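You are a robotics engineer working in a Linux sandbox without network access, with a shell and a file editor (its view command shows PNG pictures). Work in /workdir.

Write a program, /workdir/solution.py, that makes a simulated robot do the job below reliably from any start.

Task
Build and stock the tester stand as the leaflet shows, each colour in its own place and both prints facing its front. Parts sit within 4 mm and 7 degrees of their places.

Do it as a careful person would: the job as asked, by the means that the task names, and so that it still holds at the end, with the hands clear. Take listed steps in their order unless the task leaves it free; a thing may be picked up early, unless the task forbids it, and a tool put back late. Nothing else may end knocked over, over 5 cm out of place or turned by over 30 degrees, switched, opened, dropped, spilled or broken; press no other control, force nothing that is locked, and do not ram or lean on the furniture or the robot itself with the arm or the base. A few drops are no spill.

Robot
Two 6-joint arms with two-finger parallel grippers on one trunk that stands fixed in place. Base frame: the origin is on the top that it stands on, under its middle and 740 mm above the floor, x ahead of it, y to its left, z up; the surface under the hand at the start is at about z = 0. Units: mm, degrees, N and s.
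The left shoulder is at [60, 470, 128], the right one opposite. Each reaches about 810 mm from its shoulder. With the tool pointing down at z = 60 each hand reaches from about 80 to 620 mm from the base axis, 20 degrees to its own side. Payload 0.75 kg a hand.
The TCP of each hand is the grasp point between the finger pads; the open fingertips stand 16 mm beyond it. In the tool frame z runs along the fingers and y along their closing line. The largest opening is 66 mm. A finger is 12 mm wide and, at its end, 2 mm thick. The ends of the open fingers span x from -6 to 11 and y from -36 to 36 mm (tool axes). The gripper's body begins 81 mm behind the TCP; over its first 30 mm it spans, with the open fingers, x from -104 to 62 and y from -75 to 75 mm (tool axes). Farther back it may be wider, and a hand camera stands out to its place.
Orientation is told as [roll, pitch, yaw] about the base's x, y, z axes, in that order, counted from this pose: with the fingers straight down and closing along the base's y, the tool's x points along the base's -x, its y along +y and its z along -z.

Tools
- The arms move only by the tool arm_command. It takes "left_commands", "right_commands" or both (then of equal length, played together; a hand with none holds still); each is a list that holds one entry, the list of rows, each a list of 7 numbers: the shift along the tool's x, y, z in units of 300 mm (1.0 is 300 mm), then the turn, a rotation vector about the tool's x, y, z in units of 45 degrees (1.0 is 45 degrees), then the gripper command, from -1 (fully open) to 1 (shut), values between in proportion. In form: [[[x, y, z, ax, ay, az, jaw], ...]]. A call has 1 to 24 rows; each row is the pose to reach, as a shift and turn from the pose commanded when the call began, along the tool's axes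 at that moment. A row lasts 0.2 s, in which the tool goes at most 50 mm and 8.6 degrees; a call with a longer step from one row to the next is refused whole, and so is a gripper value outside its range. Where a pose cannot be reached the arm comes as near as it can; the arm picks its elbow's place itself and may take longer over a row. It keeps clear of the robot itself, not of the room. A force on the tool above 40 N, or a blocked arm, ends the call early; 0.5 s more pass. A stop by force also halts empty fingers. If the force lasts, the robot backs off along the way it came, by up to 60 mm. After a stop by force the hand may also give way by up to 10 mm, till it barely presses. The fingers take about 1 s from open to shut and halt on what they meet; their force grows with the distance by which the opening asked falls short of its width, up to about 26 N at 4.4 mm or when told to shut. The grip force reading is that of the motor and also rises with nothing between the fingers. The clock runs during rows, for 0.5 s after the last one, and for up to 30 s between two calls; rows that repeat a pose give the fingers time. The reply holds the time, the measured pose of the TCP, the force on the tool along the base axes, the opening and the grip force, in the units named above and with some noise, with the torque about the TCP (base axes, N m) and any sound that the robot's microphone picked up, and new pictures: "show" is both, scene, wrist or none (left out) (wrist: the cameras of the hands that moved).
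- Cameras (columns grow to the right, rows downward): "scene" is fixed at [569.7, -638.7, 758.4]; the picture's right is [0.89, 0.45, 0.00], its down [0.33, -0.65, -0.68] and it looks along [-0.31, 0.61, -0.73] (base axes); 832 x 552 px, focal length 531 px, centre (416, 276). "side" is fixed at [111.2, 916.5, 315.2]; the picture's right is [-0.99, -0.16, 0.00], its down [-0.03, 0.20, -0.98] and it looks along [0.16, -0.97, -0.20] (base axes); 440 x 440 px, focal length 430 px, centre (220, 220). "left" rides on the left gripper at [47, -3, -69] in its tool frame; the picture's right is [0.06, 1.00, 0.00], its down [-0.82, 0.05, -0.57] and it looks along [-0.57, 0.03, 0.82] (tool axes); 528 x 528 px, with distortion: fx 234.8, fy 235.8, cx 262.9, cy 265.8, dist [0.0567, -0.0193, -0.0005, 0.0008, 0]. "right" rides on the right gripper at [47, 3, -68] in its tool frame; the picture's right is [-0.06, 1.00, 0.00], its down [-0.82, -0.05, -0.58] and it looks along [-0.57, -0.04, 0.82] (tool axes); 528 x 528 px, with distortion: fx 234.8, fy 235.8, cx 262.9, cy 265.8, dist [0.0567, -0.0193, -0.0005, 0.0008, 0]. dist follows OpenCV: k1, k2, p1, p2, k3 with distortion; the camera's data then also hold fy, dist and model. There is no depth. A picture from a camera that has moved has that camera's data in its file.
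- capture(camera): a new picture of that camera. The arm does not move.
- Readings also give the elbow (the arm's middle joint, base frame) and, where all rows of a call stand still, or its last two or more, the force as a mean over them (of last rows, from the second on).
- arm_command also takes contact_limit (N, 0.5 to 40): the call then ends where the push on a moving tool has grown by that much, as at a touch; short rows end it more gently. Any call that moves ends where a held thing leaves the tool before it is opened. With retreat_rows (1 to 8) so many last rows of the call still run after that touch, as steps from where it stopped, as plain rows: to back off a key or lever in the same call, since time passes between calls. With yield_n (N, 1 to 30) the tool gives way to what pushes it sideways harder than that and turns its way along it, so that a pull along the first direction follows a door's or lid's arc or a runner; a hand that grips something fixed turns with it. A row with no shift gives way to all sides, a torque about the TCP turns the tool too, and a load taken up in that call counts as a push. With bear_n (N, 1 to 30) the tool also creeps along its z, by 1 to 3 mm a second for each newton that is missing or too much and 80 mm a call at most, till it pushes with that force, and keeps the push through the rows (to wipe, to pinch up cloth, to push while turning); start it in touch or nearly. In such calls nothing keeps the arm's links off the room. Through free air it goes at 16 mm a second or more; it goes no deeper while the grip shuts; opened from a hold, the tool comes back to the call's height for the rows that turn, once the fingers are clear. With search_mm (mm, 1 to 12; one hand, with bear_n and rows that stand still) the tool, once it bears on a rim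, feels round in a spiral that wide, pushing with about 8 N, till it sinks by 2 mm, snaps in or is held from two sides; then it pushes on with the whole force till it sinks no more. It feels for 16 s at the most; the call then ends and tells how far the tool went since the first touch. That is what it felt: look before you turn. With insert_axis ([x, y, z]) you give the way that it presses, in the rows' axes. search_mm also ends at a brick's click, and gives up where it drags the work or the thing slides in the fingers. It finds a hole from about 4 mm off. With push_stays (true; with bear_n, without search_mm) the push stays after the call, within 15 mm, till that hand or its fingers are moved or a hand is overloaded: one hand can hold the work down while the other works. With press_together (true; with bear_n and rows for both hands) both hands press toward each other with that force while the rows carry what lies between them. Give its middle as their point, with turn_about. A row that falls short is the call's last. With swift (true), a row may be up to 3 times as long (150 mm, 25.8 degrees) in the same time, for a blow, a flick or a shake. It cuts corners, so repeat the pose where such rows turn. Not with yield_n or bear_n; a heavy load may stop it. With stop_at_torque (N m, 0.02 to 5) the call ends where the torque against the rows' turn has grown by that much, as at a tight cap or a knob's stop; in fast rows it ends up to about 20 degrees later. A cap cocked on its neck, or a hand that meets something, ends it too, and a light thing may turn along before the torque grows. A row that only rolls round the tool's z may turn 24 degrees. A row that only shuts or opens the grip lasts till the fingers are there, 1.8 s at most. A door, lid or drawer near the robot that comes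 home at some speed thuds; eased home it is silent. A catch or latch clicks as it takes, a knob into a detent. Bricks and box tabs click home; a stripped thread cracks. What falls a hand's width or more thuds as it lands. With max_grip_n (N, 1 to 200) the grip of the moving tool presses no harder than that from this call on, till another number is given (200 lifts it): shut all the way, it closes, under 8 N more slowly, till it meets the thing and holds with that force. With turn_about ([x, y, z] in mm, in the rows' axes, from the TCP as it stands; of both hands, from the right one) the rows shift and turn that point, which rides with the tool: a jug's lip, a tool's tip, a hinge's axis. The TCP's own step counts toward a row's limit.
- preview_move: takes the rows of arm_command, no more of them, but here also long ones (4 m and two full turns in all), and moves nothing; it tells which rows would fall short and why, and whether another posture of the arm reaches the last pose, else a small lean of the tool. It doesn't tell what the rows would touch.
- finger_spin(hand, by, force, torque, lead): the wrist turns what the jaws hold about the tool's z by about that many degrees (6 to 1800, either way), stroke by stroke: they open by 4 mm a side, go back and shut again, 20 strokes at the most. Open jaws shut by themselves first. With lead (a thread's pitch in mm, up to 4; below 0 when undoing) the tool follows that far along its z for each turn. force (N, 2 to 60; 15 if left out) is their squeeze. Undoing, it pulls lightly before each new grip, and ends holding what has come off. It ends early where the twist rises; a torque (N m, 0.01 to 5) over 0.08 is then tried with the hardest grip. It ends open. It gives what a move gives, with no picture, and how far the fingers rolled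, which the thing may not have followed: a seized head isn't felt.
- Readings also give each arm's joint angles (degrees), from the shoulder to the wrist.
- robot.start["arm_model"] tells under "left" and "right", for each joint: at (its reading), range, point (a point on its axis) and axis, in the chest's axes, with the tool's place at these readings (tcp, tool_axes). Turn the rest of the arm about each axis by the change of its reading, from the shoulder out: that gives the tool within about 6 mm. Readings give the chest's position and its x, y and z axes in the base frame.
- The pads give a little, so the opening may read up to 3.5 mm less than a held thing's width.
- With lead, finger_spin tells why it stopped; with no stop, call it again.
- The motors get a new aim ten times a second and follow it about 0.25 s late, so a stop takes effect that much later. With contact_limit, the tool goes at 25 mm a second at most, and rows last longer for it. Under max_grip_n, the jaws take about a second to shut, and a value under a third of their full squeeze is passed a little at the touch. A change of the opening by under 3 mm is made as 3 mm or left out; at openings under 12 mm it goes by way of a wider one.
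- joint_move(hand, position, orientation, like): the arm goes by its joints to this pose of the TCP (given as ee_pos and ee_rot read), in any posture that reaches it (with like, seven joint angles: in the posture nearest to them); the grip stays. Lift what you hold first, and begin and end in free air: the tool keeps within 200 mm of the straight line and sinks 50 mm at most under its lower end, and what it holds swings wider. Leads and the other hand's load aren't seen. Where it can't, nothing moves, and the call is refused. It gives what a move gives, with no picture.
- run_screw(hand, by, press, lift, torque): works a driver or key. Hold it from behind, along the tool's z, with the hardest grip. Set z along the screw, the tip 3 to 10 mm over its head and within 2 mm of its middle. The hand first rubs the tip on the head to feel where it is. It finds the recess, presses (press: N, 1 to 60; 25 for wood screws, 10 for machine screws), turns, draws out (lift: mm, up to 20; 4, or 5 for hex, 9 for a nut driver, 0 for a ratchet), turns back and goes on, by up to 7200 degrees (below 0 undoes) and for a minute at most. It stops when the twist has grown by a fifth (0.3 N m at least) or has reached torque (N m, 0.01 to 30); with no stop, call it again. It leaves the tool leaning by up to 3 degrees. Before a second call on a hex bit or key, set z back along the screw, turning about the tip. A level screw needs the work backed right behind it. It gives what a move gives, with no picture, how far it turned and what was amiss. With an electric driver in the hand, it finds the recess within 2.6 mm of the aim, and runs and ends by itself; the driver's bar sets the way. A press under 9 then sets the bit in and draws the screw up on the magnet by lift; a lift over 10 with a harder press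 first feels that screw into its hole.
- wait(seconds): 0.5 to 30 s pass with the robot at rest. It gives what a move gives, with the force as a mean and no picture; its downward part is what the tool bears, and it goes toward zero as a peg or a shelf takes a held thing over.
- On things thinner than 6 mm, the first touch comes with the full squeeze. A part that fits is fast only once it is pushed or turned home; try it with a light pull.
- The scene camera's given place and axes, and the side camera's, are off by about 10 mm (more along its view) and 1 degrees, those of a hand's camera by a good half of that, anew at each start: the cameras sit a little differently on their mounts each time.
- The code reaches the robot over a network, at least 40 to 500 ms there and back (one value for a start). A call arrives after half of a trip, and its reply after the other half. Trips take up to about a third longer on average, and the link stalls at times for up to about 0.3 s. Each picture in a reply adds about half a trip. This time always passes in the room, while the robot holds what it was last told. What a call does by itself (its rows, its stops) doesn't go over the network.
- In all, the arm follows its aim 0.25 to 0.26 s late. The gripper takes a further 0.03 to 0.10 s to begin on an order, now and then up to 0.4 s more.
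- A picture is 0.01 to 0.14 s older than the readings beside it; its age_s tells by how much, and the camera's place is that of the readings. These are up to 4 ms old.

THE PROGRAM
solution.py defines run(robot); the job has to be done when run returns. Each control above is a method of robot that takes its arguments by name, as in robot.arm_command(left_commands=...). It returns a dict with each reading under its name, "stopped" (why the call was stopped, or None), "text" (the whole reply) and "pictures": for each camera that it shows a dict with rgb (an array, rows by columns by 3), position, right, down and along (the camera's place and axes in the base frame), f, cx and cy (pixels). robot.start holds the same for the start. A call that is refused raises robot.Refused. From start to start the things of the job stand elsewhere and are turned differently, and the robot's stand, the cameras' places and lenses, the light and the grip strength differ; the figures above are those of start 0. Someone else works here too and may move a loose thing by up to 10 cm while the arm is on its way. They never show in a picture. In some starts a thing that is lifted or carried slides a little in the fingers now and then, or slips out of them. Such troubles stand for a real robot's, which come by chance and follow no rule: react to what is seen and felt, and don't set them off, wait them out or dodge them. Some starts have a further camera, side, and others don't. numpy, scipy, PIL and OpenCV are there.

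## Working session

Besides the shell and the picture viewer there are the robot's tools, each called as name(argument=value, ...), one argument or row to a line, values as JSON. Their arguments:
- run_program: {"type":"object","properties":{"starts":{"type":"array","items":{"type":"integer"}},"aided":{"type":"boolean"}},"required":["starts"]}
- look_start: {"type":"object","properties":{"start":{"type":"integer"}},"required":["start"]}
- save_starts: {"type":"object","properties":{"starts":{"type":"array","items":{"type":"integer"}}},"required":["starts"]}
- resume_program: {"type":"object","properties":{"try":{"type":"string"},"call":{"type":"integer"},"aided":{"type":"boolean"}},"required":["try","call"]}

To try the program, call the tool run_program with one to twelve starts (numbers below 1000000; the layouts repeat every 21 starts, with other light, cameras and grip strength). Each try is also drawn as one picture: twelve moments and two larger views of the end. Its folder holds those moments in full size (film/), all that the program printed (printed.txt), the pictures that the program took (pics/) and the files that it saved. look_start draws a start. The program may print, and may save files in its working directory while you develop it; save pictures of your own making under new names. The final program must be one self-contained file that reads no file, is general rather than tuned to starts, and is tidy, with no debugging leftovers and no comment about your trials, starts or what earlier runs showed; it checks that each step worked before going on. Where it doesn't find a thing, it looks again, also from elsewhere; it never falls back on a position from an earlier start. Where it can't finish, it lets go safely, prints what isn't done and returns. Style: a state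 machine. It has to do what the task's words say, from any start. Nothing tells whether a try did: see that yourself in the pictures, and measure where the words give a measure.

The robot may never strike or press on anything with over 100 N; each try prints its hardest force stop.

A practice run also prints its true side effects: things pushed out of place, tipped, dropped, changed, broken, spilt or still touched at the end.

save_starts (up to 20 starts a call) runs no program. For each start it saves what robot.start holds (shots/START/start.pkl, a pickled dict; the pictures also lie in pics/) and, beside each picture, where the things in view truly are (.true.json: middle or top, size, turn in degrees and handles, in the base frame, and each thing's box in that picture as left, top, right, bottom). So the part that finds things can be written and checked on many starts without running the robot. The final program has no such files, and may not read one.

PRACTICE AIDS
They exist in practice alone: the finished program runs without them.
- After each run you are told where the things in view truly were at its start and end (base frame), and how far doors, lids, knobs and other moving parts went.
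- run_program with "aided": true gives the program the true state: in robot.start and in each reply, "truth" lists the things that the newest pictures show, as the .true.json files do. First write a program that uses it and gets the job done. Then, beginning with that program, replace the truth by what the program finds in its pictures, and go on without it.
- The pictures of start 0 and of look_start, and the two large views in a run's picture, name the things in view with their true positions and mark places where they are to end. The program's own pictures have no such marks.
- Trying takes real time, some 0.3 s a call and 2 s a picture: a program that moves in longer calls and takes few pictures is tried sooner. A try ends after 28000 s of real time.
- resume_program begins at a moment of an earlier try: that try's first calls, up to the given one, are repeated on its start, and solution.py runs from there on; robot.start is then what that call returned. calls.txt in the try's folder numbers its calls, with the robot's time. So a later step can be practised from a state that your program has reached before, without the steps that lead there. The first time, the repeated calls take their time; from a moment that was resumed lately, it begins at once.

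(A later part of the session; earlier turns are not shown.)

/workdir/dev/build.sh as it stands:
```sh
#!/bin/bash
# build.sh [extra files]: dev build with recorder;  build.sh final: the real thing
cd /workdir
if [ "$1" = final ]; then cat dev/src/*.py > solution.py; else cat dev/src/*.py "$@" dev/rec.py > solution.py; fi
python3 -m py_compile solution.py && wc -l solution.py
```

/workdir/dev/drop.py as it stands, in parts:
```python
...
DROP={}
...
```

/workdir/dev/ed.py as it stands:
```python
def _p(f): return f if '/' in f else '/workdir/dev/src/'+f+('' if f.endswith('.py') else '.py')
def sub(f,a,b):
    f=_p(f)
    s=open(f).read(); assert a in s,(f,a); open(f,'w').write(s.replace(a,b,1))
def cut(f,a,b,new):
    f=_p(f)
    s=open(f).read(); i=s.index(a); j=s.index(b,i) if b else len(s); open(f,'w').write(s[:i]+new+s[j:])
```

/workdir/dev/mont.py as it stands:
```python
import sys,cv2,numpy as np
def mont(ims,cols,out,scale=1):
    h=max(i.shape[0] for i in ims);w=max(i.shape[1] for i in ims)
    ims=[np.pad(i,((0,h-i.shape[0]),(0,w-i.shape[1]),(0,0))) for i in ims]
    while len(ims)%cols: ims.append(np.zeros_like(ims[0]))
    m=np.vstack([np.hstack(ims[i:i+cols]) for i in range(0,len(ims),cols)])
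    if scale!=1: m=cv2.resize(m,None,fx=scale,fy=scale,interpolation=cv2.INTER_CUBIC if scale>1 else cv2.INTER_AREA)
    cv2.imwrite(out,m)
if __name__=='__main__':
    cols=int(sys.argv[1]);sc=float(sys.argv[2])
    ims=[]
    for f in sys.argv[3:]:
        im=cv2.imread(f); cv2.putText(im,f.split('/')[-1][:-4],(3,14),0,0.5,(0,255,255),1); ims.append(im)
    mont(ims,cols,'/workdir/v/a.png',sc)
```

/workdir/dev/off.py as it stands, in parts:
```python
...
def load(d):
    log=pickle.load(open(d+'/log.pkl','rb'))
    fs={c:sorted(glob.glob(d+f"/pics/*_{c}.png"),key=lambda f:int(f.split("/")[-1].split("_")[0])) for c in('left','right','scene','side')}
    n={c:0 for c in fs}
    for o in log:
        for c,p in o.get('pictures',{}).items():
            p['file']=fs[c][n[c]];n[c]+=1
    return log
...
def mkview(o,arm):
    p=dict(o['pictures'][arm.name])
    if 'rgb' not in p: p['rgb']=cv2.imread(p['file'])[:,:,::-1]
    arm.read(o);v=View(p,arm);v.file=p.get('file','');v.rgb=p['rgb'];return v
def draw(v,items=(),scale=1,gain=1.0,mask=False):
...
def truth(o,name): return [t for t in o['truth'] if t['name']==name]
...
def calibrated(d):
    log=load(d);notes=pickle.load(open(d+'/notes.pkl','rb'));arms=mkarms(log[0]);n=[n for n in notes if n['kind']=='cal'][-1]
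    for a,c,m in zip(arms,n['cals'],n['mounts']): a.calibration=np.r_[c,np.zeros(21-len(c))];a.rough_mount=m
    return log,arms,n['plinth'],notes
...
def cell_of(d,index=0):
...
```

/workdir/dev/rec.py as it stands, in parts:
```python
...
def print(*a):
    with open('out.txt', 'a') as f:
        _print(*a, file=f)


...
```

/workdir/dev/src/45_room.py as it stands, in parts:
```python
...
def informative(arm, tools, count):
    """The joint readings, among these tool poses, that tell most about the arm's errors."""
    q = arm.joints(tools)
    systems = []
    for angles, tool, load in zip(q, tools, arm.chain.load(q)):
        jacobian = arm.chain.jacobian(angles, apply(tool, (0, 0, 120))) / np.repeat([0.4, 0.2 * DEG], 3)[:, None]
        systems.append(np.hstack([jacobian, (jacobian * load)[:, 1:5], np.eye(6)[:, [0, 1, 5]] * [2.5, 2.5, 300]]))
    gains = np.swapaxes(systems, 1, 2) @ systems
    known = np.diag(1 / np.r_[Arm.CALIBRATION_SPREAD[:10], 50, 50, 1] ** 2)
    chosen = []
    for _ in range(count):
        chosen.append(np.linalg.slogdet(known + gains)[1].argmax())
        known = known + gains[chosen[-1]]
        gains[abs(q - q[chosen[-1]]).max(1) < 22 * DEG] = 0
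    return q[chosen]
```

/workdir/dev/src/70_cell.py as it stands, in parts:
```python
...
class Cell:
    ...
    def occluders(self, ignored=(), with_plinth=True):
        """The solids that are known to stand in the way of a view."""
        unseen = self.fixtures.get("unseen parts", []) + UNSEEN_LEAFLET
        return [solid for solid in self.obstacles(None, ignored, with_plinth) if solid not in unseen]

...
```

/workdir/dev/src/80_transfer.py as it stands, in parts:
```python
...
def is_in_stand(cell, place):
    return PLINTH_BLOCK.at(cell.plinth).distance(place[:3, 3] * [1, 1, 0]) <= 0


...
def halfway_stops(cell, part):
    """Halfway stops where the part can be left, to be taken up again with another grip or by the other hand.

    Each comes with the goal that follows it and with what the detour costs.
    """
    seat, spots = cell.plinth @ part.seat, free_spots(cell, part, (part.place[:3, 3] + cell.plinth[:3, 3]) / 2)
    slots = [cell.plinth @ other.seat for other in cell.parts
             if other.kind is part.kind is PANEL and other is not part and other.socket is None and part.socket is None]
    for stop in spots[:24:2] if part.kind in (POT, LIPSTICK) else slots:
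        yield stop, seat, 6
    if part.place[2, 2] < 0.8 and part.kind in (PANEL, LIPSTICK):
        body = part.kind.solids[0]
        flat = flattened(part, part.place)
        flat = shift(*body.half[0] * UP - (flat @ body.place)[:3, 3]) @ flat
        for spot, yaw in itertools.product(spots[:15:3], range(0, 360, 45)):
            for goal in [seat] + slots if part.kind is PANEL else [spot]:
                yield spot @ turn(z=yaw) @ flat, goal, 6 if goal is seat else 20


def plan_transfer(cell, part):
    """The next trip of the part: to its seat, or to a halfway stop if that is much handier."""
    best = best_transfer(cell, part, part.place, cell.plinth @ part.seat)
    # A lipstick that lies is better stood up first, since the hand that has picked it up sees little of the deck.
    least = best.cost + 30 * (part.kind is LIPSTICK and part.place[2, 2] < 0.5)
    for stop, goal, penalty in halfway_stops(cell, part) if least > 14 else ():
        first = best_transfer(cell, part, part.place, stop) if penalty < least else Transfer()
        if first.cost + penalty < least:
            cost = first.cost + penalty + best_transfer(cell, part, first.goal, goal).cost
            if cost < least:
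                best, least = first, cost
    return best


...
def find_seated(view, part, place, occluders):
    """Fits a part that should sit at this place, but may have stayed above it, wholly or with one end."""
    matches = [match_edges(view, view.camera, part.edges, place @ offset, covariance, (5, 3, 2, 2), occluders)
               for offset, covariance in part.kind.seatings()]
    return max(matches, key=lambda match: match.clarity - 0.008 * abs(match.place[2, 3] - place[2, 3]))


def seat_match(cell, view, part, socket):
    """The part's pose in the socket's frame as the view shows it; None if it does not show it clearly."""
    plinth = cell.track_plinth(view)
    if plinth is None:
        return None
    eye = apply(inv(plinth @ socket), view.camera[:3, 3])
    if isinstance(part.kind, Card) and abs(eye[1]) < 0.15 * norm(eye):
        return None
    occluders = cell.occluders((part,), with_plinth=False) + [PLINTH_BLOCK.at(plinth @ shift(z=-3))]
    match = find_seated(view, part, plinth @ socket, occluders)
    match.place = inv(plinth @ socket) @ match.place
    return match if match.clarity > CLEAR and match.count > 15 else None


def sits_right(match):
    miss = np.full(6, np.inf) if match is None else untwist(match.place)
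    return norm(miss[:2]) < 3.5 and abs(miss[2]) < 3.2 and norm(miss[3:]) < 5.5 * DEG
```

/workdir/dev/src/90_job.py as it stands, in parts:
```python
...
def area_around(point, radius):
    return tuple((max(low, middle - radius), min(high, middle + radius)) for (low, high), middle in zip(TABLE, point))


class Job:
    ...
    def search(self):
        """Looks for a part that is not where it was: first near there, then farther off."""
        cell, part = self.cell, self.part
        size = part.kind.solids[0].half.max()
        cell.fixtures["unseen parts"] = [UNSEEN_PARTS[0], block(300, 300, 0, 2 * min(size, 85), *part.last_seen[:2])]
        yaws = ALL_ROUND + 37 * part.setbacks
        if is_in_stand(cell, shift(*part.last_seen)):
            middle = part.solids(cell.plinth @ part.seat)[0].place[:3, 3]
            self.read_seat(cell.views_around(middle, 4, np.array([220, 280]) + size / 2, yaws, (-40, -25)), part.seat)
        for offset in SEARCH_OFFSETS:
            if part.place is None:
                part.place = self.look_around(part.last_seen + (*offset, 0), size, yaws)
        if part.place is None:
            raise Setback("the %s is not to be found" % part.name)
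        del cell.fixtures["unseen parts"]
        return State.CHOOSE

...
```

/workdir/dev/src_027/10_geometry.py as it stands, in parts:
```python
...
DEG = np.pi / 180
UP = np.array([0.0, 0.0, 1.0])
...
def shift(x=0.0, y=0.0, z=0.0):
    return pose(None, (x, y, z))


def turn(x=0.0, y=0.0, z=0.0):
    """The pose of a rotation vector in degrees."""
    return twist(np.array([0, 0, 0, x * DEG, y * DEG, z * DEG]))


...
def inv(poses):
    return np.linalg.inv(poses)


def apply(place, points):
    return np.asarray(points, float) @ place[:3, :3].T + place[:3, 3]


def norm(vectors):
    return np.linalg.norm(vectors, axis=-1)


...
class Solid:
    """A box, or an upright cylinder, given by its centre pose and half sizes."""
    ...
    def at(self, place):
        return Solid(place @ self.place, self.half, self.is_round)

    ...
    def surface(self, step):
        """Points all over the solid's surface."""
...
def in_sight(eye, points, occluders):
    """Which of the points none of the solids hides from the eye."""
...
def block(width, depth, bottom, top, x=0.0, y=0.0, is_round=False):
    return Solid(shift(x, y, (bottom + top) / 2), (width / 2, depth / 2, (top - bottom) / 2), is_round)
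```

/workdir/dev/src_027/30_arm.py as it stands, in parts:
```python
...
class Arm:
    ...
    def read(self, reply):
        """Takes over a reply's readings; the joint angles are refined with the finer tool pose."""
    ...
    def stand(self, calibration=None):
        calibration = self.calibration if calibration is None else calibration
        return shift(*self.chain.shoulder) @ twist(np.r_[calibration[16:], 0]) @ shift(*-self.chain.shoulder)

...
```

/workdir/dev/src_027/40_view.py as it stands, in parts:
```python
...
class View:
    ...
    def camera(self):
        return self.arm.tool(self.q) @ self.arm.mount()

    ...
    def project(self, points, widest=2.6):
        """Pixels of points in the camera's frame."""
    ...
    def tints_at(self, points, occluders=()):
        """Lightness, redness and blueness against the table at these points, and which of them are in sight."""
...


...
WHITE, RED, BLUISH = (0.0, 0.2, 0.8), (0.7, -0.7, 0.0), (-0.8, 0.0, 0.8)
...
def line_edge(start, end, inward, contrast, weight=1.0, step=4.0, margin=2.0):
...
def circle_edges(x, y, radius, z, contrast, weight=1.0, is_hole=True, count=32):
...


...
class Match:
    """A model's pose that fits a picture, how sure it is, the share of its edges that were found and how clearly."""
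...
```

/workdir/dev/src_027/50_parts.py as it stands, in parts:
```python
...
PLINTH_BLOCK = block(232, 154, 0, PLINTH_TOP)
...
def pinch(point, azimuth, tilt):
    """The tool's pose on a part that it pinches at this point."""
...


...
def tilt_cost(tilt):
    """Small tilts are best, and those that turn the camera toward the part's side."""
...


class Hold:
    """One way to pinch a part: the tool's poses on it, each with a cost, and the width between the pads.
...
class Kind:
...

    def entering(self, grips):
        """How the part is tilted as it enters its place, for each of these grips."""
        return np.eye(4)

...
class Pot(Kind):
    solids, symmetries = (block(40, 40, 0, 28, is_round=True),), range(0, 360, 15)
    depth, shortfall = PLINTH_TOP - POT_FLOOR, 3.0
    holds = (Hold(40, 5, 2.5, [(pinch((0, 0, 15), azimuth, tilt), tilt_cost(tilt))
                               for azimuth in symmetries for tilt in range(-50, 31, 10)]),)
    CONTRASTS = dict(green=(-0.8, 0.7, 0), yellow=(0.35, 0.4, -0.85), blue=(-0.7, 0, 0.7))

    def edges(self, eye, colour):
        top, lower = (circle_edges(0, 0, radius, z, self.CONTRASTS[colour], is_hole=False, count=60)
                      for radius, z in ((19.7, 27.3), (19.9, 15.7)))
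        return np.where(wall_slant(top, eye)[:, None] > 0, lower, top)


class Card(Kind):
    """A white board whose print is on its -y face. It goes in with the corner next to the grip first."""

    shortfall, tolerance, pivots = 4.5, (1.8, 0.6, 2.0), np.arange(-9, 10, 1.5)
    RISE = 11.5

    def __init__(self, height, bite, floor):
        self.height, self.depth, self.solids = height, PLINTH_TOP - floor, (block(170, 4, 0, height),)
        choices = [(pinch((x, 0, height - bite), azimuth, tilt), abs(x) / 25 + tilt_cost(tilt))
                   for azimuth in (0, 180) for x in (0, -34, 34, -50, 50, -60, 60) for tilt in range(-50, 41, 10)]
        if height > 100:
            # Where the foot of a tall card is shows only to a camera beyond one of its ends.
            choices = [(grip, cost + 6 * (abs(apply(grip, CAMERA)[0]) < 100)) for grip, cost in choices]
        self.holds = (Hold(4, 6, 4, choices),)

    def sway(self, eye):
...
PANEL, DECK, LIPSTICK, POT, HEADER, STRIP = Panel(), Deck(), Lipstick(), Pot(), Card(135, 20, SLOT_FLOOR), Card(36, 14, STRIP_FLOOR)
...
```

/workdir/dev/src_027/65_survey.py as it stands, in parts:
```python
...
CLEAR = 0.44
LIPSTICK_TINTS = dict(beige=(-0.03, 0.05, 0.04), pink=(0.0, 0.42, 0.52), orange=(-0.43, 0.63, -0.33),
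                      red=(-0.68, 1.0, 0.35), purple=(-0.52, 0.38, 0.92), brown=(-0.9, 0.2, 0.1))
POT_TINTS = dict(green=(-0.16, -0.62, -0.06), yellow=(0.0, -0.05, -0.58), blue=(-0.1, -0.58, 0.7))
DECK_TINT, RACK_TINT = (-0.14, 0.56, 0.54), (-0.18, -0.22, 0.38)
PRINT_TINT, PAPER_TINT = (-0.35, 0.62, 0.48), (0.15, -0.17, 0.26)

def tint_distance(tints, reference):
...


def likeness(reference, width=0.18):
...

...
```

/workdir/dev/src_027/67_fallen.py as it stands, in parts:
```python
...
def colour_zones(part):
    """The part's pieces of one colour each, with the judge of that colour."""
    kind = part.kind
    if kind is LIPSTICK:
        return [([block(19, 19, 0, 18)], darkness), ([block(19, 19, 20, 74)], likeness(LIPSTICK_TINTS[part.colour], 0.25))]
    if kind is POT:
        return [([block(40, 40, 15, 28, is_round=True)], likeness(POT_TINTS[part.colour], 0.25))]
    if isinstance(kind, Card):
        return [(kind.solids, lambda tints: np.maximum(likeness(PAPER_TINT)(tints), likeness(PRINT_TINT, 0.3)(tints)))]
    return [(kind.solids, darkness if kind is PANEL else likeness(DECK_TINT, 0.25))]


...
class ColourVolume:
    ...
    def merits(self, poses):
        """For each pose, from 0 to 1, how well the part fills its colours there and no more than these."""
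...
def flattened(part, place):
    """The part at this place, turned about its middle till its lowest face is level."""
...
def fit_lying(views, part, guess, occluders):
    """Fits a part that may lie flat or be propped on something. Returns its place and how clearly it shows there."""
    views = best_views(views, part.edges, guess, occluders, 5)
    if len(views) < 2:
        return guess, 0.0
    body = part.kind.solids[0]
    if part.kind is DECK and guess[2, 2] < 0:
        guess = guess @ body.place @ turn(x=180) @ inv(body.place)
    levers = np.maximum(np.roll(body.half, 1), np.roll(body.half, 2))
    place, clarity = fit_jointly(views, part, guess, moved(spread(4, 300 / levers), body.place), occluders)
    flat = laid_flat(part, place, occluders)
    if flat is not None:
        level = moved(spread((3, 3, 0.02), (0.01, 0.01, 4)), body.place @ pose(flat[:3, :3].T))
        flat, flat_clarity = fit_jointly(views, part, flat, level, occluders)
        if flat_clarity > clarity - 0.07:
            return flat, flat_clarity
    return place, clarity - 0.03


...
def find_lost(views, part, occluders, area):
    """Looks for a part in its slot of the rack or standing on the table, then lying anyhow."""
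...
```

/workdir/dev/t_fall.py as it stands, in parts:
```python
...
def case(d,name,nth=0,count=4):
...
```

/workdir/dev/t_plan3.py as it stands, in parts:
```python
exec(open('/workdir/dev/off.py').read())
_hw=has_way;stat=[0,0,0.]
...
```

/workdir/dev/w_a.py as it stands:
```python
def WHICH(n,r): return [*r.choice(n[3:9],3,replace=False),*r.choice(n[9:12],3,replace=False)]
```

```bash
cd /workdir && for k in 100 101 102; do grep -A9 -E "staged drop of the (purple|orange)" runs/028_start$k/out.txt | grep -E "staged|seated|==" | cut -c1-120; done; cat > dev/t_seat5.py <<'E'
exec(open('/workdir/dev/off.py').read())
import collections
def shade(view,part,place,occ):
    solids,judge=colour_zones(part)[-1]
    pts=apply(place,np.vstack([Solid(s.place,np.maximum(s.half-3.5,0.1),s.is_round).surface(s.half.max()/6) for s in solids]))
    t,v=view.tints_at(pts,occ)
    return (judge(t[v]).mean() if v.sum()>5 else np.nan),v.sum()
R=collections.defaultdict(list)
for d in sys.argv[1:]:
    c,log,notes=cell_of(d);home={p.name:p.place for p in c.parts};names=[p.name for p in c.parts];done=set();sock={}
    for k,n in enumerate(notes):
        if n['kind']!='seated' or log[n['view']]['tag'].startswith(('search','inspect')) and 0: continue
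        pl=[m for m in notes[:k] if m['kind']=='plinth'][-1]['fit'];a=c.arms[n['arm']=='right'];v=mkview(log[n['view']],a)
        insp=log[n['view']]['tag'].startswith('inspect');i=names.index(n['name']);sock[n['name']]=inv(pl)@n['guess'];c.plinth=pl
        for p in c.parts: p.place=pl@sock[p.name] if p.name in sock else home[p.name]
        part=c.parts[i];occ=lambda p:c.occluders((p,),with_plinth=False)+[PLINTH_BLOCK.at(pl@shift(z=-3))]
        if n['clarity']>CLEAR and n['count']>15:
            R[n['name'],'insp' if insp else 'yes'].append((n['clarity'],*shade(v,part,n['fit'],occ(part)),d[-3:],n['view']))
        for p in c.parts[i+1:i+3]:
            if p.name not in sock and 'panel' not in p.name:
                m=find_seated(v,p,pl@p.seat,occ(p));mm=Match(inv(pl@p.seat)@m.place,0)
                if m.count>15: R[p.name,'no'].append((m.clarity,*shade(v,p,m.place,occ(p)),d[-3:],n['view'],sits_right(mm)))
pickle.dump(dict(R),open('/tmp/seat5_%s.pkl'%sys.argv[1][-3:],'wb'))
E
(python dev/t_seat5.py runs/027_start11[2-8] & python dev/t_seat5.py runs/027_start119 runs/027_start12* runs/024_start10[0-1]; wait); cat > dev/t_seat6.py <<'E'
import pickle,glob,numpy as np,collections
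R=collections.defaultdict(list)
for f in glob.glob('/tmp/seat5_*.pkl'):
    for k,v in pickle.load(open(f,'rb')).items(): R[k]+=v
np.set_printoptions(precision=2,suppress=True,linewidth=200)
for k in sorted(R):
    a=np.array([r[:3] for r in R[k]],float)
    if k[1]=='no':
        b=a[a[:,0]>0.44];print(k,len(a),'clear:',len(b),'cl',np.sort(b[:,0])[-3:],'col',np.sort(b[:,1])[-4:])
    else: print(k,len(a),'cl',np.sort(a[:,0])[:3],'col',np.sort(a[:,1])[:4],np.nanmedian(a[:,1]).round(2),'nan',np.isnan(a[:,1]).sum())
E
python dev/t_seat6.py
```

```text
carry: staged drop of the orange lipstick
== orange lipstick right cost 17.5 tilt 80 [ 0.  0. 59.] RELAY call 239
carry: staged drop of the purple lipstick
 seated [-0.15 -0.08  0.74  1.89 -0.12 -0.37] 0.44 58
 seated [-0.01 -0.02 -0.98  0.22  0.64 -0.21] 0.48 41
== brown lipstick right cost 0.4 tilt 0 [ 0.  0. 59.] seat call 345
carry: staged drop of the orange lipstick
== orange lipstick right cost 7.7 tilt 50 [ 0.  0. 59.] RELAY call 263
carry: staged drop of the purple lipstick
 seated [-0.3  -0.14 -2.9  -1.01 -1.11 -0.56] 0.50 51
== brown lipstick right cost 0.2 tilt 0 [ 0.  0. 59.] seat call 374
carry: staged drop of the brown lipstick
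carry: staged drop of the orange lipstick
 seated [ 0.43  0.24  0.89 -1.93  1.86  0.57] 0.54 58
== red lipstick right cost 0.8 tilt 10 [ 0.  0. 59.] seat call 249
carry: staged drop of the red lipstick
('beige lipstick', 'insp') 8 cl [0.67 0.67 0.68] col [0.66 0.67 0.68 0.7 ] 0.73 nan 0
('beige lipstick', 'no') 13 clear: 2 cl [0.5  0.58] col [0.19 0.2 ]
('beige lipstick', 'yes') 7 cl [0.64 0.65 0.69] col [0.6  0.64 0.64 0.72] 0.72 nan 0
('blue balm pot', 'insp') 7 cl [0.64 0.66 0.68] col [0.57 0.82 0.82 0.85] 0.85 nan 0
('blue balm pot', 'no') 13 clear: 0 cl [] col []
('blue balm pot', 'yes') 7 cl [0.64 0.68 0.69] col [0.25 0.63 0.76 0.82] 0.82 nan 0
('brown lipstick', 'insp') 7 cl [0.6  0.63 0.65] col [0.39 0.43 0.5  0.56] 0.56 nan 0
('brown lipstick', 'no') 14 clear: 1 cl [0.46] col [0.13]
('brown lipstick', 'yes') 7 cl [0.59 0.64 0.64] col [0.34 0.35 0.49 0.51] 0.51 nan 0
('first side panel', 'insp') 7 cl [0.52 0.53 0.57] col [1. 1. 1. 1.] 1.0 nan 0
('first side panel', 'yes') 7 cl [0.57 0.58 0.61] col [0.91 0.97 1.   1.  ] 1.0 nan 0
('front strip', 'insp') 7 cl [0.72 0.73 0.78] col [0.47 0.49 0.49 0.52] 0.52 nan 0
('front strip', 'no') 11 clear: 4 cl [0.64 0.8  0.83] col [0.63 0.63 0.64 0.69]
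('front strip', 'yes') 7 cl [0.68 0.76 0.78] col [0.46 0.51 0.52 0.56] 0.56 nan 0
('green balm pot', 'insp') 7 cl [0.51 0.52 0.57] col [0.86 0.86 0.88 0.89] 0.89 nan 0
('green balm pot', 'no') 8 clear: 0 cl [] col []
('green balm pot', 'yes') 7 cl [0.56 0.57 0.61] col [0.69 0.86 0.87 0.89] 0.89 nan 0
('header card', 'insp') 7 cl [0.55 0.58 0.64] col [0.54 0.55 0.55 0.62] 0.62 nan 0
('header card', 'no') 9 clear: 0 cl [] col []
('header card', 'yes') 7 cl [0.71 0.71 0.72] col [0.63 0.65 0.67 0.86] 0.86 nan 0
('lipstick deck', 'insp') 7 cl [0.69 0.72 0.72] col [0.6  0.75 0.77 0.79] 0.79 nan 0
('lipstick deck', 'no') 14 clear: 0 cl [] col []
('lipstick deck', 'yes') 7 cl [0.66 0.69 0.71] col [0.48 0.6  0.62 0.67] 0.67 nan 0
('orange lipstick', 'insp') 7 cl [0.66 0.68 0.68] col [0.49 0.49 0.51 0.52] 0.52 nan 0
('orange lipstick', 'no') 14 clear: 3 cl [0.45 0.52 0.52] col [0.01 0.01 0.01]
('orange lipstick', 'yes') 7 cl [0.66 0.68 0.68] col [0.49 0.5  0.53 0.55] 0.55 nan 0
('pink lipstick', 'insp') 8 cl [0.7  0.7  0.73] col [0.66 0.69 0.71 0.72] 0.73 nan 0
('pink lipstick', 'no') 14 clear: 5 cl [0.54 0.61 0.63] col [0.33 0.41 0.52 0.6 ]
('pink lipstick', 'yes') 7 cl [0.62 0.65 0.65] col [0.6  0.62 0.63 0.66] 0.66 nan 0
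('purple lipstick', 'insp') 7 cl [0.6  0.61 0.61] col [0.37 0.4  0.46 0.49] 0.49 nan 0
('purple lipstick', 'no') 14 clear: 1 cl [0.54] col [0.09]
('purple lipstick', 'yes') 7 cl [0.57 0.66 0.67] col [0.4  0.41 0.53 0.54] 0.54 nan 0
('red lipstick', 'insp') 8 cl [0.57 0.65 0.66] col [0.25 0.3  0.34 0.37] 0.38 nan 0
('red lipstick', 'no') 14 clear: 2 cl [0.46 0.47] col [0.1  0.12]
('red lipstick', 'yes') 7 cl [0.61 0.65 0.66] col [0.36 0.43 0.45 0.46] 0.46 nan 0
('second side panel', 'insp') 7 cl [0.61 0.64 0.64] col [0.44 0.8  0.82 0.9 ] 0.9 nan 0
('second side panel', 'yes') 7 cl [0.51 0.73 0.73] col [0.84 1.   1.   1.  ] 1.0 nan 0
('yellow balm pot', 'insp') 7 cl [0.64 0.71 0.72] col [0.76 0.8  0.8  0.81] 0.81 nan 0
('yellow balm pot', 'no') 10 clear: 0 cl [] col []
('yellow balm pot', 'yes') 7 cl [0.62 0.7  0.71] col [0.13 0.66 0.66 0.76] 0.76 nan 0Traceback (most recent call last):
  File "/workdir/dev/t_seat5.py", line 12, in <module>
    if n['kind']!='seated' or log[n['view']]['tag'].startswith(('search','inspect')) and 0: continue
                                  ~^^^^^^^^
KeyError: 'view'
```

```bash
cd /workdir && python - <<'E'
import re
s=open('dev/t_seat5.py').read()
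a=s.index('def shade');b=s.index('R=coll')
s=s[:a]+'''def shade(view,part,place,occ):
    eye=view.camera[:3,3]
    if part.kind is LIPSTICK:
        pts=apply(place,block(12,12,54,71).surface(3));judge=likeness(LIPSTICK_TINTS[part.colour],0.25)
    elif isinstance(part.kind,Card):
        pts=apply(place,[(x,-2,part.kind.height*s) for x in range(-75,76,10) for s in (0.5,0.6,0.75,0.9)]);judge=likeness(PRINT_TINT,0.3)
    else: return np.nan,np.nan
    t,v=view.tints_at(pts,occ)
    free=v&in_sight(eye,eye+3*(pts-eye),[s for p in c.parts if p is not part for s in p.solids()])
    return (judge(t[v]).mean() if v.sum()>5 else np.nan),(judge(t[free]).mean() if free.sum()>5 else np.nan)
'''+s[b:]
open('dev/t_seat5.py','w').write(s)
E
rm /tmp/seat5_*; (python dev/t_seat5.py runs/027_start11[2-7] & python dev/t_seat5.py runs/027_start11[89] runs/027_start12*; wait); cat > dev/t_seat6.py <<'E'
import pickle,glob,numpy as np,collections
R=collections.defaultdict(list)
for f in glob.glob('/tmp/seat5_*.pkl'):
    for k,v in pickle.load(open(f,'rb')).items(): R[k[0],k[1]=='no']+=v
np.set_printoptions(precision=2,suppress=True,linewidth=200)
for k in sorted(R):
    if not any(w in k[0] for w in ('card','strip')) and not k[0].endswith('lipstick'): continue
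    a=np.array([r[:3] for r in R[k]],float)
    if k[1]:
        print('  absent',len(a),[tuple(np.round(r[:3],2).tolist())+(int(r[5]),) for r in R[k] if r[0]>0.44])
    else: print(k[0],len(a),'cl',np.sort(a[:,0])[:2],'col',np.sort(a[:,1])[:3],'free',np.sort(a[:,2])[:3],'nan',np.isnan(a[:,1:]).sum(0))
E
python dev/t_seat6.py
```

```text
beige lipstick 25 cl [0.63 0.64] col [0.57 0.57 0.6 ] free [0.8  0.81 0.84] nan [ 0 17]
  absent 22 [(0.58, 0.2, nan, 1), (0.5, 0.19, nan, 1)]
brown lipstick 24 cl [0.59 0.6 ] col [0.34 0.34 0.35] free [0.17 0.43 0.43] nan [ 0 12]
  absent 24 [(0.46, 0.13, 0.15, 0)]
front strip 22 cl [0.68 0.72] col [0.02 0.02 0.03] free [0.02 0.02 0.03] nan [0 0]
  absent 19 [(0.8, 0.02, 0.02, 0), (0.83, 0.01, 0.01, 1), (0.64, 0.02, 0.02, 1), (0.49, 0.02, 0.02, 0), (0.84, 0.01, 0.01, 0), (0.45, 0.02, 0.02, 0), (0.64, 0.02, 0.02, 1), (0.58, 0.02, 0.02, 1)]
header card 22 cl [0.55 0.58] col [0.02 0.02 0.02] free [0.02 0.02 0.03] nan [0 1]
  absent 13 []
orange lipstick 24 cl [0.66 0.66] col [0.37 0.37 0.44] free [0.23 0.4  0.44] nan [ 0 15]
  absent 24 [(0.45, 0.01, 0.0, 0), (0.52, 0.01, 0.0, 0), (0.52, 0.01, 0.02, 0)]
pink lipstick 26 cl [0.62 0.65] col [0.6  0.62 0.63] free [0.76 0.84 0.85] nan [ 0 19]
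  absent 24 [(0.54, 0.49, nan, 1), (0.63, 0.4, nan, 1), (0.61, 0.32, nan, 1), (0.47, 0.27, 0.02, 0), (0.47, 0.62, nan, 0), (0.48, 0.65, nan, 0), (0.46, 0.64, nan, 0)]
purple lipstick 23 cl [0.57 0.6 ] col [0.25 0.25 0.27] free [0.28 0.34 0.38] nan [ 0 15]
  absent 25 [(0.54, 0.09, 0.0, 0)]
red lipstick 24 cl [0.57 0.61] col [0.23 0.25 0.29] free [0.26 0.27 0.27] nan [ 0 14]
  absent 25 [(0.47, 0.11, 0.0, 0), (0.46, 0.12, 0.0, 0)]
```

```bash
cd /workdir && python - <<'E'
s=open('dev/t_seat5.py').read()
a=s.index('def shade');b=s.index('R=coll')
s=s[:a]+'''def shade(view,part,place,occ):
    eye=view.camera[:3,3]
    if part.kind is LIPSTICK:
        pts=apply(place,block(12,12,54,71).surface(3));t,v=view.tints_at(pts,occ)
        if v.sum()<6: return np.nan,np.nan
        refs=np.array([LIPSTICK_TINTS[part.colour],DECK_TINT,PAPER_TINT,(-1.5,0,0.2)]);d=tint_distance(t[v][:,None],refs)
        return ((d.argmin(1)==0)&(d[:,0]<0.4)).mean(),(d.argmin(1)==0).mean()
    elif isinstance(part.kind,Card):
        e=apply(inv(place),eye)
        pts=apply(place,[(x,-2,part.kind.height*s) for x in range(-75,76,10) for s in (0.5,0.6,0.75,0.9)]);t,v=view.tints_at(pts,occ)
        if e[1]>-0.15*norm(e) or v.sum()<6: return np.nan,np.nan
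        return likeness(PRINT_TINT,0.3)(t[v]).mean(),np.median(t[v,1])
    return np.nan,np.nan
'''+s[b:]
open('dev/t_seat5.py','w').write(s)
E
rm /tmp/seat5_*; (python dev/t_seat5.py runs/027_start11[2-7] & python dev/t_seat5.py runs/027_start11[89] runs/027_start12*; wait); python dev/t_seat6.py; grep -h -o "tester plinth middle[^;]*" runs/02[47]*/printed.txt | head -3; python - <<'E'
import glob,json
for n in range(21):
    t=[t for f in glob.glob(f'/workdir/shots/{n}/pics/*.true.json') for t in json.load(open(f))['things'] if t['name']=='tester plinth']
    print(n,t and (t[0]['centre'][:2],t[0]['yaw']),end='; ')
E
```

```text
beige lipstick 25 cl [0.63 0.64] col [0.83 0.95 0.95] free [0.87 0.95 0.97] nan [0 0]
  absent 22 [(0.58, 0.02, 0.02, 1), (0.5, 0.01, 0.01, 1)]
brown lipstick 24 cl [0.59 0.6 ] col [0.38 0.48 0.49] free [0.57 0.65 0.72] nan [0 0]
  absent 24 [(0.46, 0.0, 0.0, 0)]
front strip 22 cl [0.68 0.72] col [0.16 0.17 0.32] free [0.09 0.11 0.18] nan [3 3]
  absent 19 [(0.8, nan, nan, 0), (0.83, nan, nan, 1), (0.64, nan, nan, 1), (0.49, nan, nan, 0), (0.84, nan, nan, 0), (0.45, nan, nan, 0), (0.64, nan, nan, 1), (0.58, nan, nan, 1)]
header card 22 cl [0.55 0.58] col [0.47 0.49 0.55] free [0.37 0.54 0.54] nan [4 4]
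  absent 13 []
orange lipstick 24 cl [0.66 0.66] col [0.57 0.64 0.7 ] free [0.95 0.95 0.96] nan [0 0]
  absent 24 [(0.45, 0.0, 0.0, 0), (0.52, 0.0, 0.0, 0), (0.52, 0.0, 0.0, 0)]
pink lipstick 26 cl [0.62 0.65] col [0.26 0.27 0.3 ] free [0.26 0.27 0.3 ] nan [0 0]
  absent 24 [(0.54, 0.11, 0.11, 1), (0.63, 0.09, 0.09, 1), (0.61, 0.45, 0.45, 1), (0.47, 0.03, 0.07, 0), (0.47, 0.35, 0.35, 0), (0.48, 0.3, 0.3, 0), (0.46, 0.34, 0.34, 0)]
purple lipstick 23 cl [0.57 0.6 ] col [0.47 0.48 0.51] free [0.92 0.94 0.95] nan [0 0]
  absent 25 [(0.54, 0.0, 0.0, 0)]
red lipstick 24 cl [0.57 0.61] col [0.32 0.36 0.4 ] free [0.72 0.73 0.76] nan [0 0]
  absent 25 [(0.47, 0.0, 0.01, 0), (0.46, 0.01, 0.02, 0)]
0 ([319.0, 80.0], 166.0); 1 ([275.0, 40.0], -13.0); 2 ([329.0, 58.0], -94.0); 3 ([360.0, -1.0], -19.0); 4 ([161.0, 20.0], 82.0); 5 ([311.0, -60.0], -90.0); 6 ([308.0, -66.0], -86.0); 7 ([237.0, 27.0], 119.0); 8 ([360.0, -19.0], -13.0); 9 ([221.0, 67.0], 16.0); 10 ([320.0, 59.0], -91.0); 11 ([271.0, 98.0], -4.0); 12 ([257.0, 34.0], 14.0); 13 ([313.0, 9.0], -90.0); 14 ([213.0, 106.0], 179.0); 15 ([182.0, -24.0], -70.0); 16 ([288.0, 5.0], -87.0); 17 ([292.0, 41.0], -92.0); 18 ([311.0, 40.0], -90.0); 19 ([258.0, 54.0], 93.0); 20 ([363.0, 11.0], -86.0); 
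```

```bash
cd /workdir && python - <<'E'
exec(open('dev/ed.py').read())
sub('50_parts','''    def entering(self, grips):
        """How the part is tilted''','''    def is_telling(self, eyes):
        """Whether a view from these places can tell that the part is in its seat."""
        return np.ones(eyes.shape[:-1], bool)

    def entering(self, grips):
        """How the part is tilted''')
sub('50_parts','''    def entering(self, grips):
        return np.where(''','''    def is_telling(self, eyes):
        return eyes[..., 1] < -0.15 * norm(eyes)

    def entering(self, grips):
        return np.where(''')
sub('70_cell','''            for _ in range(count):
                if merits.max()''','''            merits[~part.kind.is_telling(sights)] = -np.inf
            for _ in range(count):
                if merits.max()''')
cut('80_transfer','''    if plinth is None:
        return None
    eye =''','''    occluders = cell.occluders((part,), with''','''    if plinth is None or not part.kind.is_telling(apply(inv(plinth @ socket), view.camera[:3, 3])):
        return None
''')
sub('80_transfer','''    match.place = inv(plinth @ socket) @ match.place
    return match if match.clarity > CLEAR and match.count > 15 else None
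''','''    if match.clarity < CLEAR or match.count < 16 or (part.kind is LIPSTICK and not shows_cap(view, part, match.place, occluders)):
        return None
    match.place = inv(plinth @ socket) @ match.place
    return match
''')
sub('80_transfer','''def seat_match(''','''def shows_cap(view, lipstick, place, occluders):
    """Whether the lipstick's colour shows there, since the deck's holes and its neighbours have edges much like its own."""
    tints, valid = view.tints_at(apply(place, block(12, 12, 54, 71).surface(3)), occluders)
    references = np.array([LIPSTICK_TINTS[lipstick.colour], DECK_TINT, PAPER_TINT, SHADE_TINT])
    return (tint_distance(tints[valid, None], references).argmin(1) == 0).sum() > 0.15 * valid.sum()


def seat_match(''')
sub('65_survey','PRINT_TINT, PAPER_TINT = (-0.35, 0.62, 0.48), (0.15, -0.17, 0.26)','PRINT_TINT, PAPER_TINT, SHADE_TINT = (-0.35, 0.62, 0.48), (0.15, -0.17, 0.26), (-1.5, 0, 0.2)')
sub('90_job','''        if is_in_stand(cell, shift(*part.last_seen)):
            middle = part.solids(cell.plinth @ part.seat)[0].place[:3, 3]
''','''        middle = part.solids(cell.plinth @ part.seat)[0].place[:3, 3]
        if norm(middle[:2] - part.last_seen[:2]) < 20:
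''')
E
cat dev/t_fall.py; cat dev/mont.py; cat > dev/t_pot.py <<'E'
exec(open('/workdir/dev/off.py').read())
ims=[]
for d in ('028_start119','028_start101','028_start102'):
    log,arms,pl,notes=calibrated('runs/'+d)
    os_=[o for o in log if o['tag']=='search yellow balm pot' and o['pictures']][:24]
    k=0
    for o in os_:
        for a in arms:
            if a.name in o['pictures']:
                t=truth(o,'yellow balm pot')
                if not t or k>=4: continue
                v=mkview(o,a);u=v.project(apply(inv(v.camera),np.array(t[0]['centre'])+[-4,-2,0])).astype(int)
                if 40<u[0]<488 and 40<u[1]<488 and norm(v.camera[:3,3]-t[0]['centre'])<330:
                    ims.append(cv2.resize(v.rgb[u[1]-40:u[1]+40,u[0]-40:u[0]+40,::-1],None,fx=3,fy=3,interpolation=cv2.INTER_CUBIC));k+=1
    print(t)
cv2.imwrite('/tmp/m.png',np.vstack([np.hstack(ims[i:i+4]) for i in range(0,len(ims)-3,4)]))
E
python dev/t_pot.py
```

```text
exec(open('/workdir/dev/off.py').read())
def DBG(part,f,cl,m,ov):
    ctr=np.mean([part.kind.skin.min(0),part.kind.skin.max(0)],0);print('    ',apply(f,ctr).round(1),f[2,:3],'cl %.2f col %.2f merit %.2f ov %.2f'%(cl,m/max(cl,.01),m,ov))
def case(d,name,nth=0,count=4):
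    c,log,notes=cell_of('runs/'+d)
    idx=[i for i,o in enumerate(log) if o['tag']=='search '+name and o['pictures']][nth:nth+count]
    part=[p for p in c.parts if p.name==name][0]
    seats=[n for n in notes if n['kind']=='seated']
    for p in c.parts:
        if p is part: break
        p.place=([n['guess'] for n in seats if n['name']==p.name] or [c.plinth@p.seat])[-1]
    origin=part.place[:3,3].copy();part.place=None
    views=[mkview(log[i],a) for i in idx for a in c.arms if a.name in log[i]['pictures']]
    tr=[t for t in log[idx[0]].get('truth',[]) if t['name'] in name]
    return c,part,views,origin,tr
def show(c,part,views,origin,tr,ims,R=160):
    t0=time.time();occ=c.occluders((part,))
    print(part.name,[(t['centre'],t['yaw'],t['tilt']) for t in tr])
    f=find_lying(views,part,occ,area_around(origin,R))
    print('  time',round(time.time()-t0,1))
    ims+=[draw(v,[(part.edges,f)] if f is not None else []) for v in views[:2]]
if __name__=='__main__':
    ims=[]
    for d,n,o,k in [('021_start43','second side panel',(181,286,0),0),('021_start43','second side panel',(300,286,0),36),('021_start44','second side panel',(301,283,0),0),('021_start44','second side panel',(401,283,0),36),('021_start45','first side panel',(315,75,0),0),('021_start45','first side panel',(315,300,0),12),('021_start46','first side panel',(244,172,0),0),('020_start28','lipstick deck',(449,-193,0),0)]:
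        c,part,views,origin,tr=case(d,n,k)
        show(c,part,views,np.array(o),tr,ims)
import sys,cv2,numpy as np
def mont(ims,cols,out,scale=1):
    h=max(i.shape[0] for i in ims);w=max(i.shape[1] for i in ims)
    ims=[np.pad(i,((0,h-i.shape[0]),(0,w-i.shape[1]),(0,0))) for i in ims]
    while len(ims)%cols: ims.append(np.zeros_like(ims[0]))
    m=np.vstack([np.hstack(ims[i:i+cols]) for i in range(0,len(ims),cols)])
    if scale!=1: m=cv2.resize(m,None,fx=scale,fy=scale,interpolation=cv2.INTER_CUBIC if scale>1 else cv2.INTER_AREA)
    cv2.imwrite(out,m)
if __name__=='__main__':
    cols=int(sys.argv[1]);sc=float(sys.argv[2])
    ims=[]
    for f in sys.argv[3:]:
        im=cv2.imread(f); cv2.putText(im,f.split('/')[-1][:-4],(3,14),0,0.5,(0,255,255),1); ims.append(im)
    mont(ims,cols,'/workdir/v/a.png',sc)
[{'name': 'yellow balm pot', 'centre': [305.0, -224.0, 20.0], 'size': [40.0, 40.0, 28.0], 'yaw': -169.0, 'tilt': 90, 'foot_top_z': [-6.0, 46.0]}]
[{'name': 'yellow balm pot', 'centre': [348.0, -118.0, 20.0], 'size': [40.0, 40.0, 28.0], 'yaw': 17.0, 'tilt': 90, 'foot_top_z': [-7.0, 47.0]}]
[{'name': 'yellow balm pot', 'centre': [249.0, -141.0, 20.0], 'size': [40.0, 40.0, 28.0], 'yaw': -17.0, 'tilt': 90, 'foot_top_z': [-2.0, 42.0]}]
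```

View /tmp/m.png

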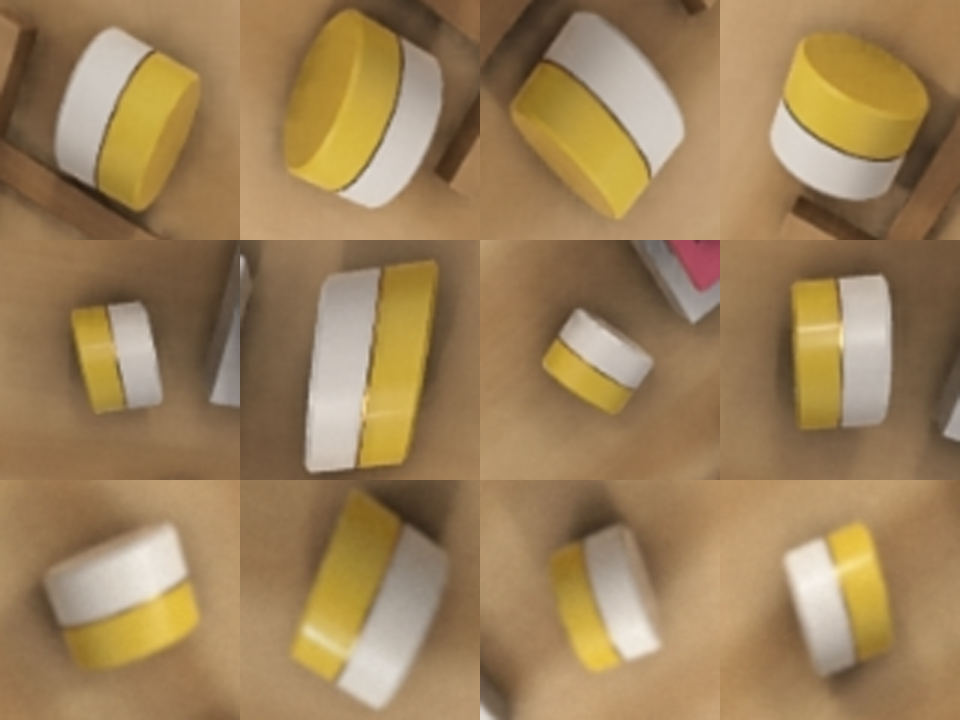

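```bash
cd /workdir && python - <<'E'
exec(open('dev/ed.py').read())
cut('50_parts','''    holds = (Hold(40, 5, 2.5,''','''class Card(Kind):''','''    holds = (Hold(40, 5, 2.5, [(pinch((0, 0, 15), azimuth, tilt), tilt_cost(tilt))
                               for azimuth in symmetries for tilt in range(-50, 31, 10)]),
             Hold(40, 5, 5, [(pinch((0, 0, 15), azimuth, side * tilt), 20 + abs(tilt - 90) / 10)
                             for azimuth in symmetries for side in (-1, 1) for tilt in (45, 70, 90, 110, 135)]))
    CONTRASTS = dict(green=(-0.8, 0.7, 0), yellow=(0.35, 0.4, -0.85), blue=(-0.7, 0, 0.7))

    def edges(self, eye, colour):
        lid = self.CONTRASTS[colour]
        top, seam, foot = (circle_edges(0, 0, radius, z, contrast, is_hole=False, count=60)
                           for radius, z, contrast in ((19.7, 27.3, lid), (19.9, 15.7, lid), (19.5, 0.7, WHITE)))
        is_near = (seam[:, 6:9] * (eye - seam[:, :3])).sum(1) < 0
        if eye[2] - 28 > 0.55 * norm(eye[:2]):
            return np.where(is_near[:, None], seam, top)
        # Seen from its side, the jar shows as well as the lid.
        top[:, 6:9], seam[:, 6:9], foot[:, 6:9] = -UP, UP, UP
        if eye[2] < -0.55 * norm(eye[:2]):
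            foot[:, 6:9] = -foot[:, :3] / 19.5 * [1, 1, 0]
        bearing, opening = np.arctan2(eye[1], eye[0]), np.arccos(min(20 / norm(eye[:2]), 1))
        radials = [np.array([np.cos(bearing + side * opening), np.sin(bearing + side * opening), 0]) for side in (-1, 1)]
        flanks = [line_edge(19.8 * radial + low * UP, 19.8 * radial + high * UP, -radial, contrast, 2.0)
                  for radial in radials for low, high, contrast in ((0, 14, WHITE), (15, 28, lid))] if opening else []
        return np.vstack([top[is_near == (eye[2] < 28)], seam[is_near], foot[is_near == (eye[2] > 0)], *flanks])


''')
sub('67_fallen','''        return [([block(40, 40, 15, 28, is_round=True)], likeness(POT_TINTS[part.colour], 0.25))]''','''        return [([block(40, 40, 15, 28, is_round=True)], likeness(POT_TINTS[part.colour], 0.25)),
                ([block(40, 40, 0, 14, is_round=True)], likeness(PAPER_TINT, 0.25))]''')
sub('67_fallen','''    levers = np.maximum(''','''    if part.kind is POT:
        guess = guess @ turn(z=np.arctan2(guess[2, 1], guess[2, 0]) / DEG)
    levers = np.maximum(''')
sub('80_transfer','''    if part.place[2, 2] < 0.8 and part.kind in (PANEL, LIPSTICK):
        body = part.kind.solids[0]
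        flat = flattened(part, part.place)
''','''    if part.place[2, 2] < 0.8 and part.kind in (PANEL, LIPSTICK, POT):
        body = part.kind.solids[0]
        flat = turn(y=90) if part.kind is POT else flattened(part, part.place)
''')
sub('80_transfer','''    # A lipstick that lies is better stood up first, since the hand that has picked it up sees little of the deck.
    least = best.cost + 30 * (part.kind is LIPSTICK and part.place[2, 2] < 0.5)''','''    # A lipstick or a pot that lies is better stood up first, since the hand that has picked it up sees little of the stand.
    least = best.cost + 30 * (part.kind in (LIPSTICK, POT) and part.place[2, 2] < 0.5)''')
E
cat > dev/t_pot2.py <<'E'
exec(open('/workdir/dev/t_fall.py').read().split("if __name__")[0])
ims=[]
for d,o,ks in [('028_start119',(305,-224,0),(0,20,24)),('028_start101',(348,-118,0),(0,4,8)),('028_start102',(249,-141,0),(0,4,24))]:
  for k in ks:
    c,part,views,origin,tr=case(d,'yellow balm pot',k);t0=time.time()
    f=find_lost(views,part,c.occluders((part,)),area_around(np.array(o)+[30,-20,0],150))
    if f is None: print(d,k,'none');continue
    part.place=f;print(d,k,part.solids()[0].place[:3,3],f[:3,2],'%.2f'%fit_lying(views,part,f,c.occluders((part,)))[1],round(time.time()-t0))
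    if k==0:
        for v in views:
            im=draw(v,[(part.edges,f)],3);u=np.clip((v.project(apply(inv(v.camera),part.solids()[0].place[:3,3]))*3).astype(int),120,1584-120);ims.append(im[u[1]-120:u[1]+120,u[0]-120:u[0]+120])
        t0=time.time();t=plan_transfer(c,part);print('   plan',round(time.time()-t0),t.cost,t.arm and (t.arm.name,t.goal[:3,3],t.goal[2,2],(f@t.grip)[2,2]))
mont(ims,4,'/tmp/m.png')
E
python dev/t_pot2.py
```

```text
028_start119 0 [ 301.5  -225.62   16.58] [-0.18  0.98  0.05] 0.74 3
   plan 32 7.2674132177589 ('right', array([ 200., -100.,    0.]), np.float64(1.0), np.float64(-0.7776075618367235))
028_start119 20 [ 301.27 -225.81   16.2 ] [-0.17  0.98  0.04] 0.69 3
028_start119 24 [ 301.12 -226.16   15.65] [-0.17  0.99  0.02] 0.63 3
028_start101 0 none
028_start101 4 [ 344.67 -122.7    19.69] [ 0.26 -0.96  0.1 ] 0.72 4
028_start101 8 [ 344.44 -120.82   18.98] [ 0.29 -0.96  0.  ] 0.70 4
028_start102 0 [ 244.1  -145.07   18.97] [0.3  0.95 0.  ] 0.66 4
   plan 75 20.017631877000106 ('right', array([ 270.1, -269.9,   20. ]), np.float64(6.123233995736766e-17), np.float64(-0.9999999999409036))
028_start102 4 [ 243.74 -144.88   18.98] [0.3  0.95 0.  ] 0.61 4
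028_start102 24 [ 244.05 -145.16   18.98] [0.29 0.96 0.  ] 0.66 4
```

View /tmp/m.png

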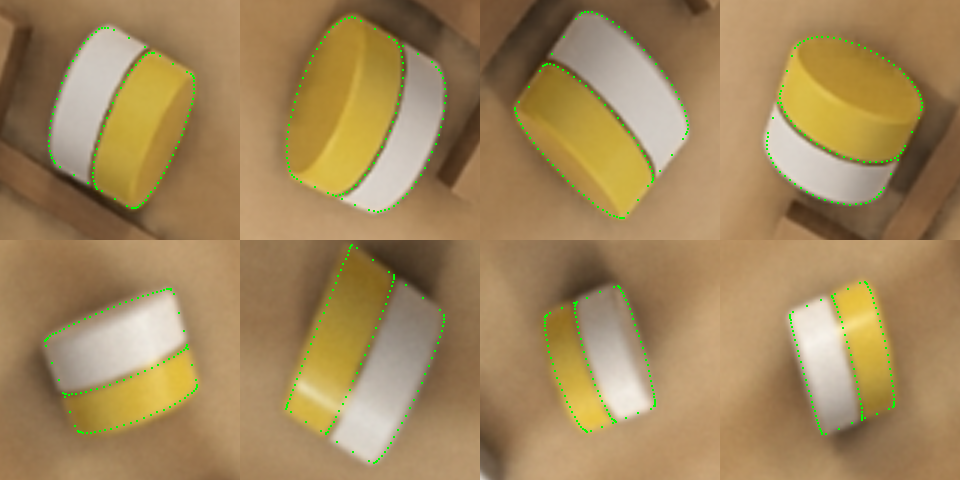

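```bash
cd /workdir && dev/build.sh dev/spy.py dev/drop.py dev/w_a.py; cat > dev/ev.sh <<'E'
#!/bin/bash
# ev.sh NNN : compact recovery logs
for d in /workdir/runs/$1_start*; do echo "#### ${d##*/}"; grep -v -E "^ (pre|hand|plinth|hover|sink|seated|grasp gap|measured)|cpu|^search call|^survey call" $d/out.txt | sed -n '/staged\|left the tool/,$p' | sed 's/array//g; s/  */ /g; s/ lipstick//; s/ balm pot//; s/ side panel/P/; s/[][()]//g; s/ cost//; s/ tilt/ t/; s/ call [0-9]*//; s/carry: staged drop of the/DROP/' | cut -c1-110 | awk '{ if ($0 ~ /lost . None/) {n++; last=$0} else { if(n) print n"x"last; n=0; print} }' | head -${2:-40} | tr '\n' '|'; echo; done
E
chmod +x dev/ev.sh
```

```text
2693 solution.py
```

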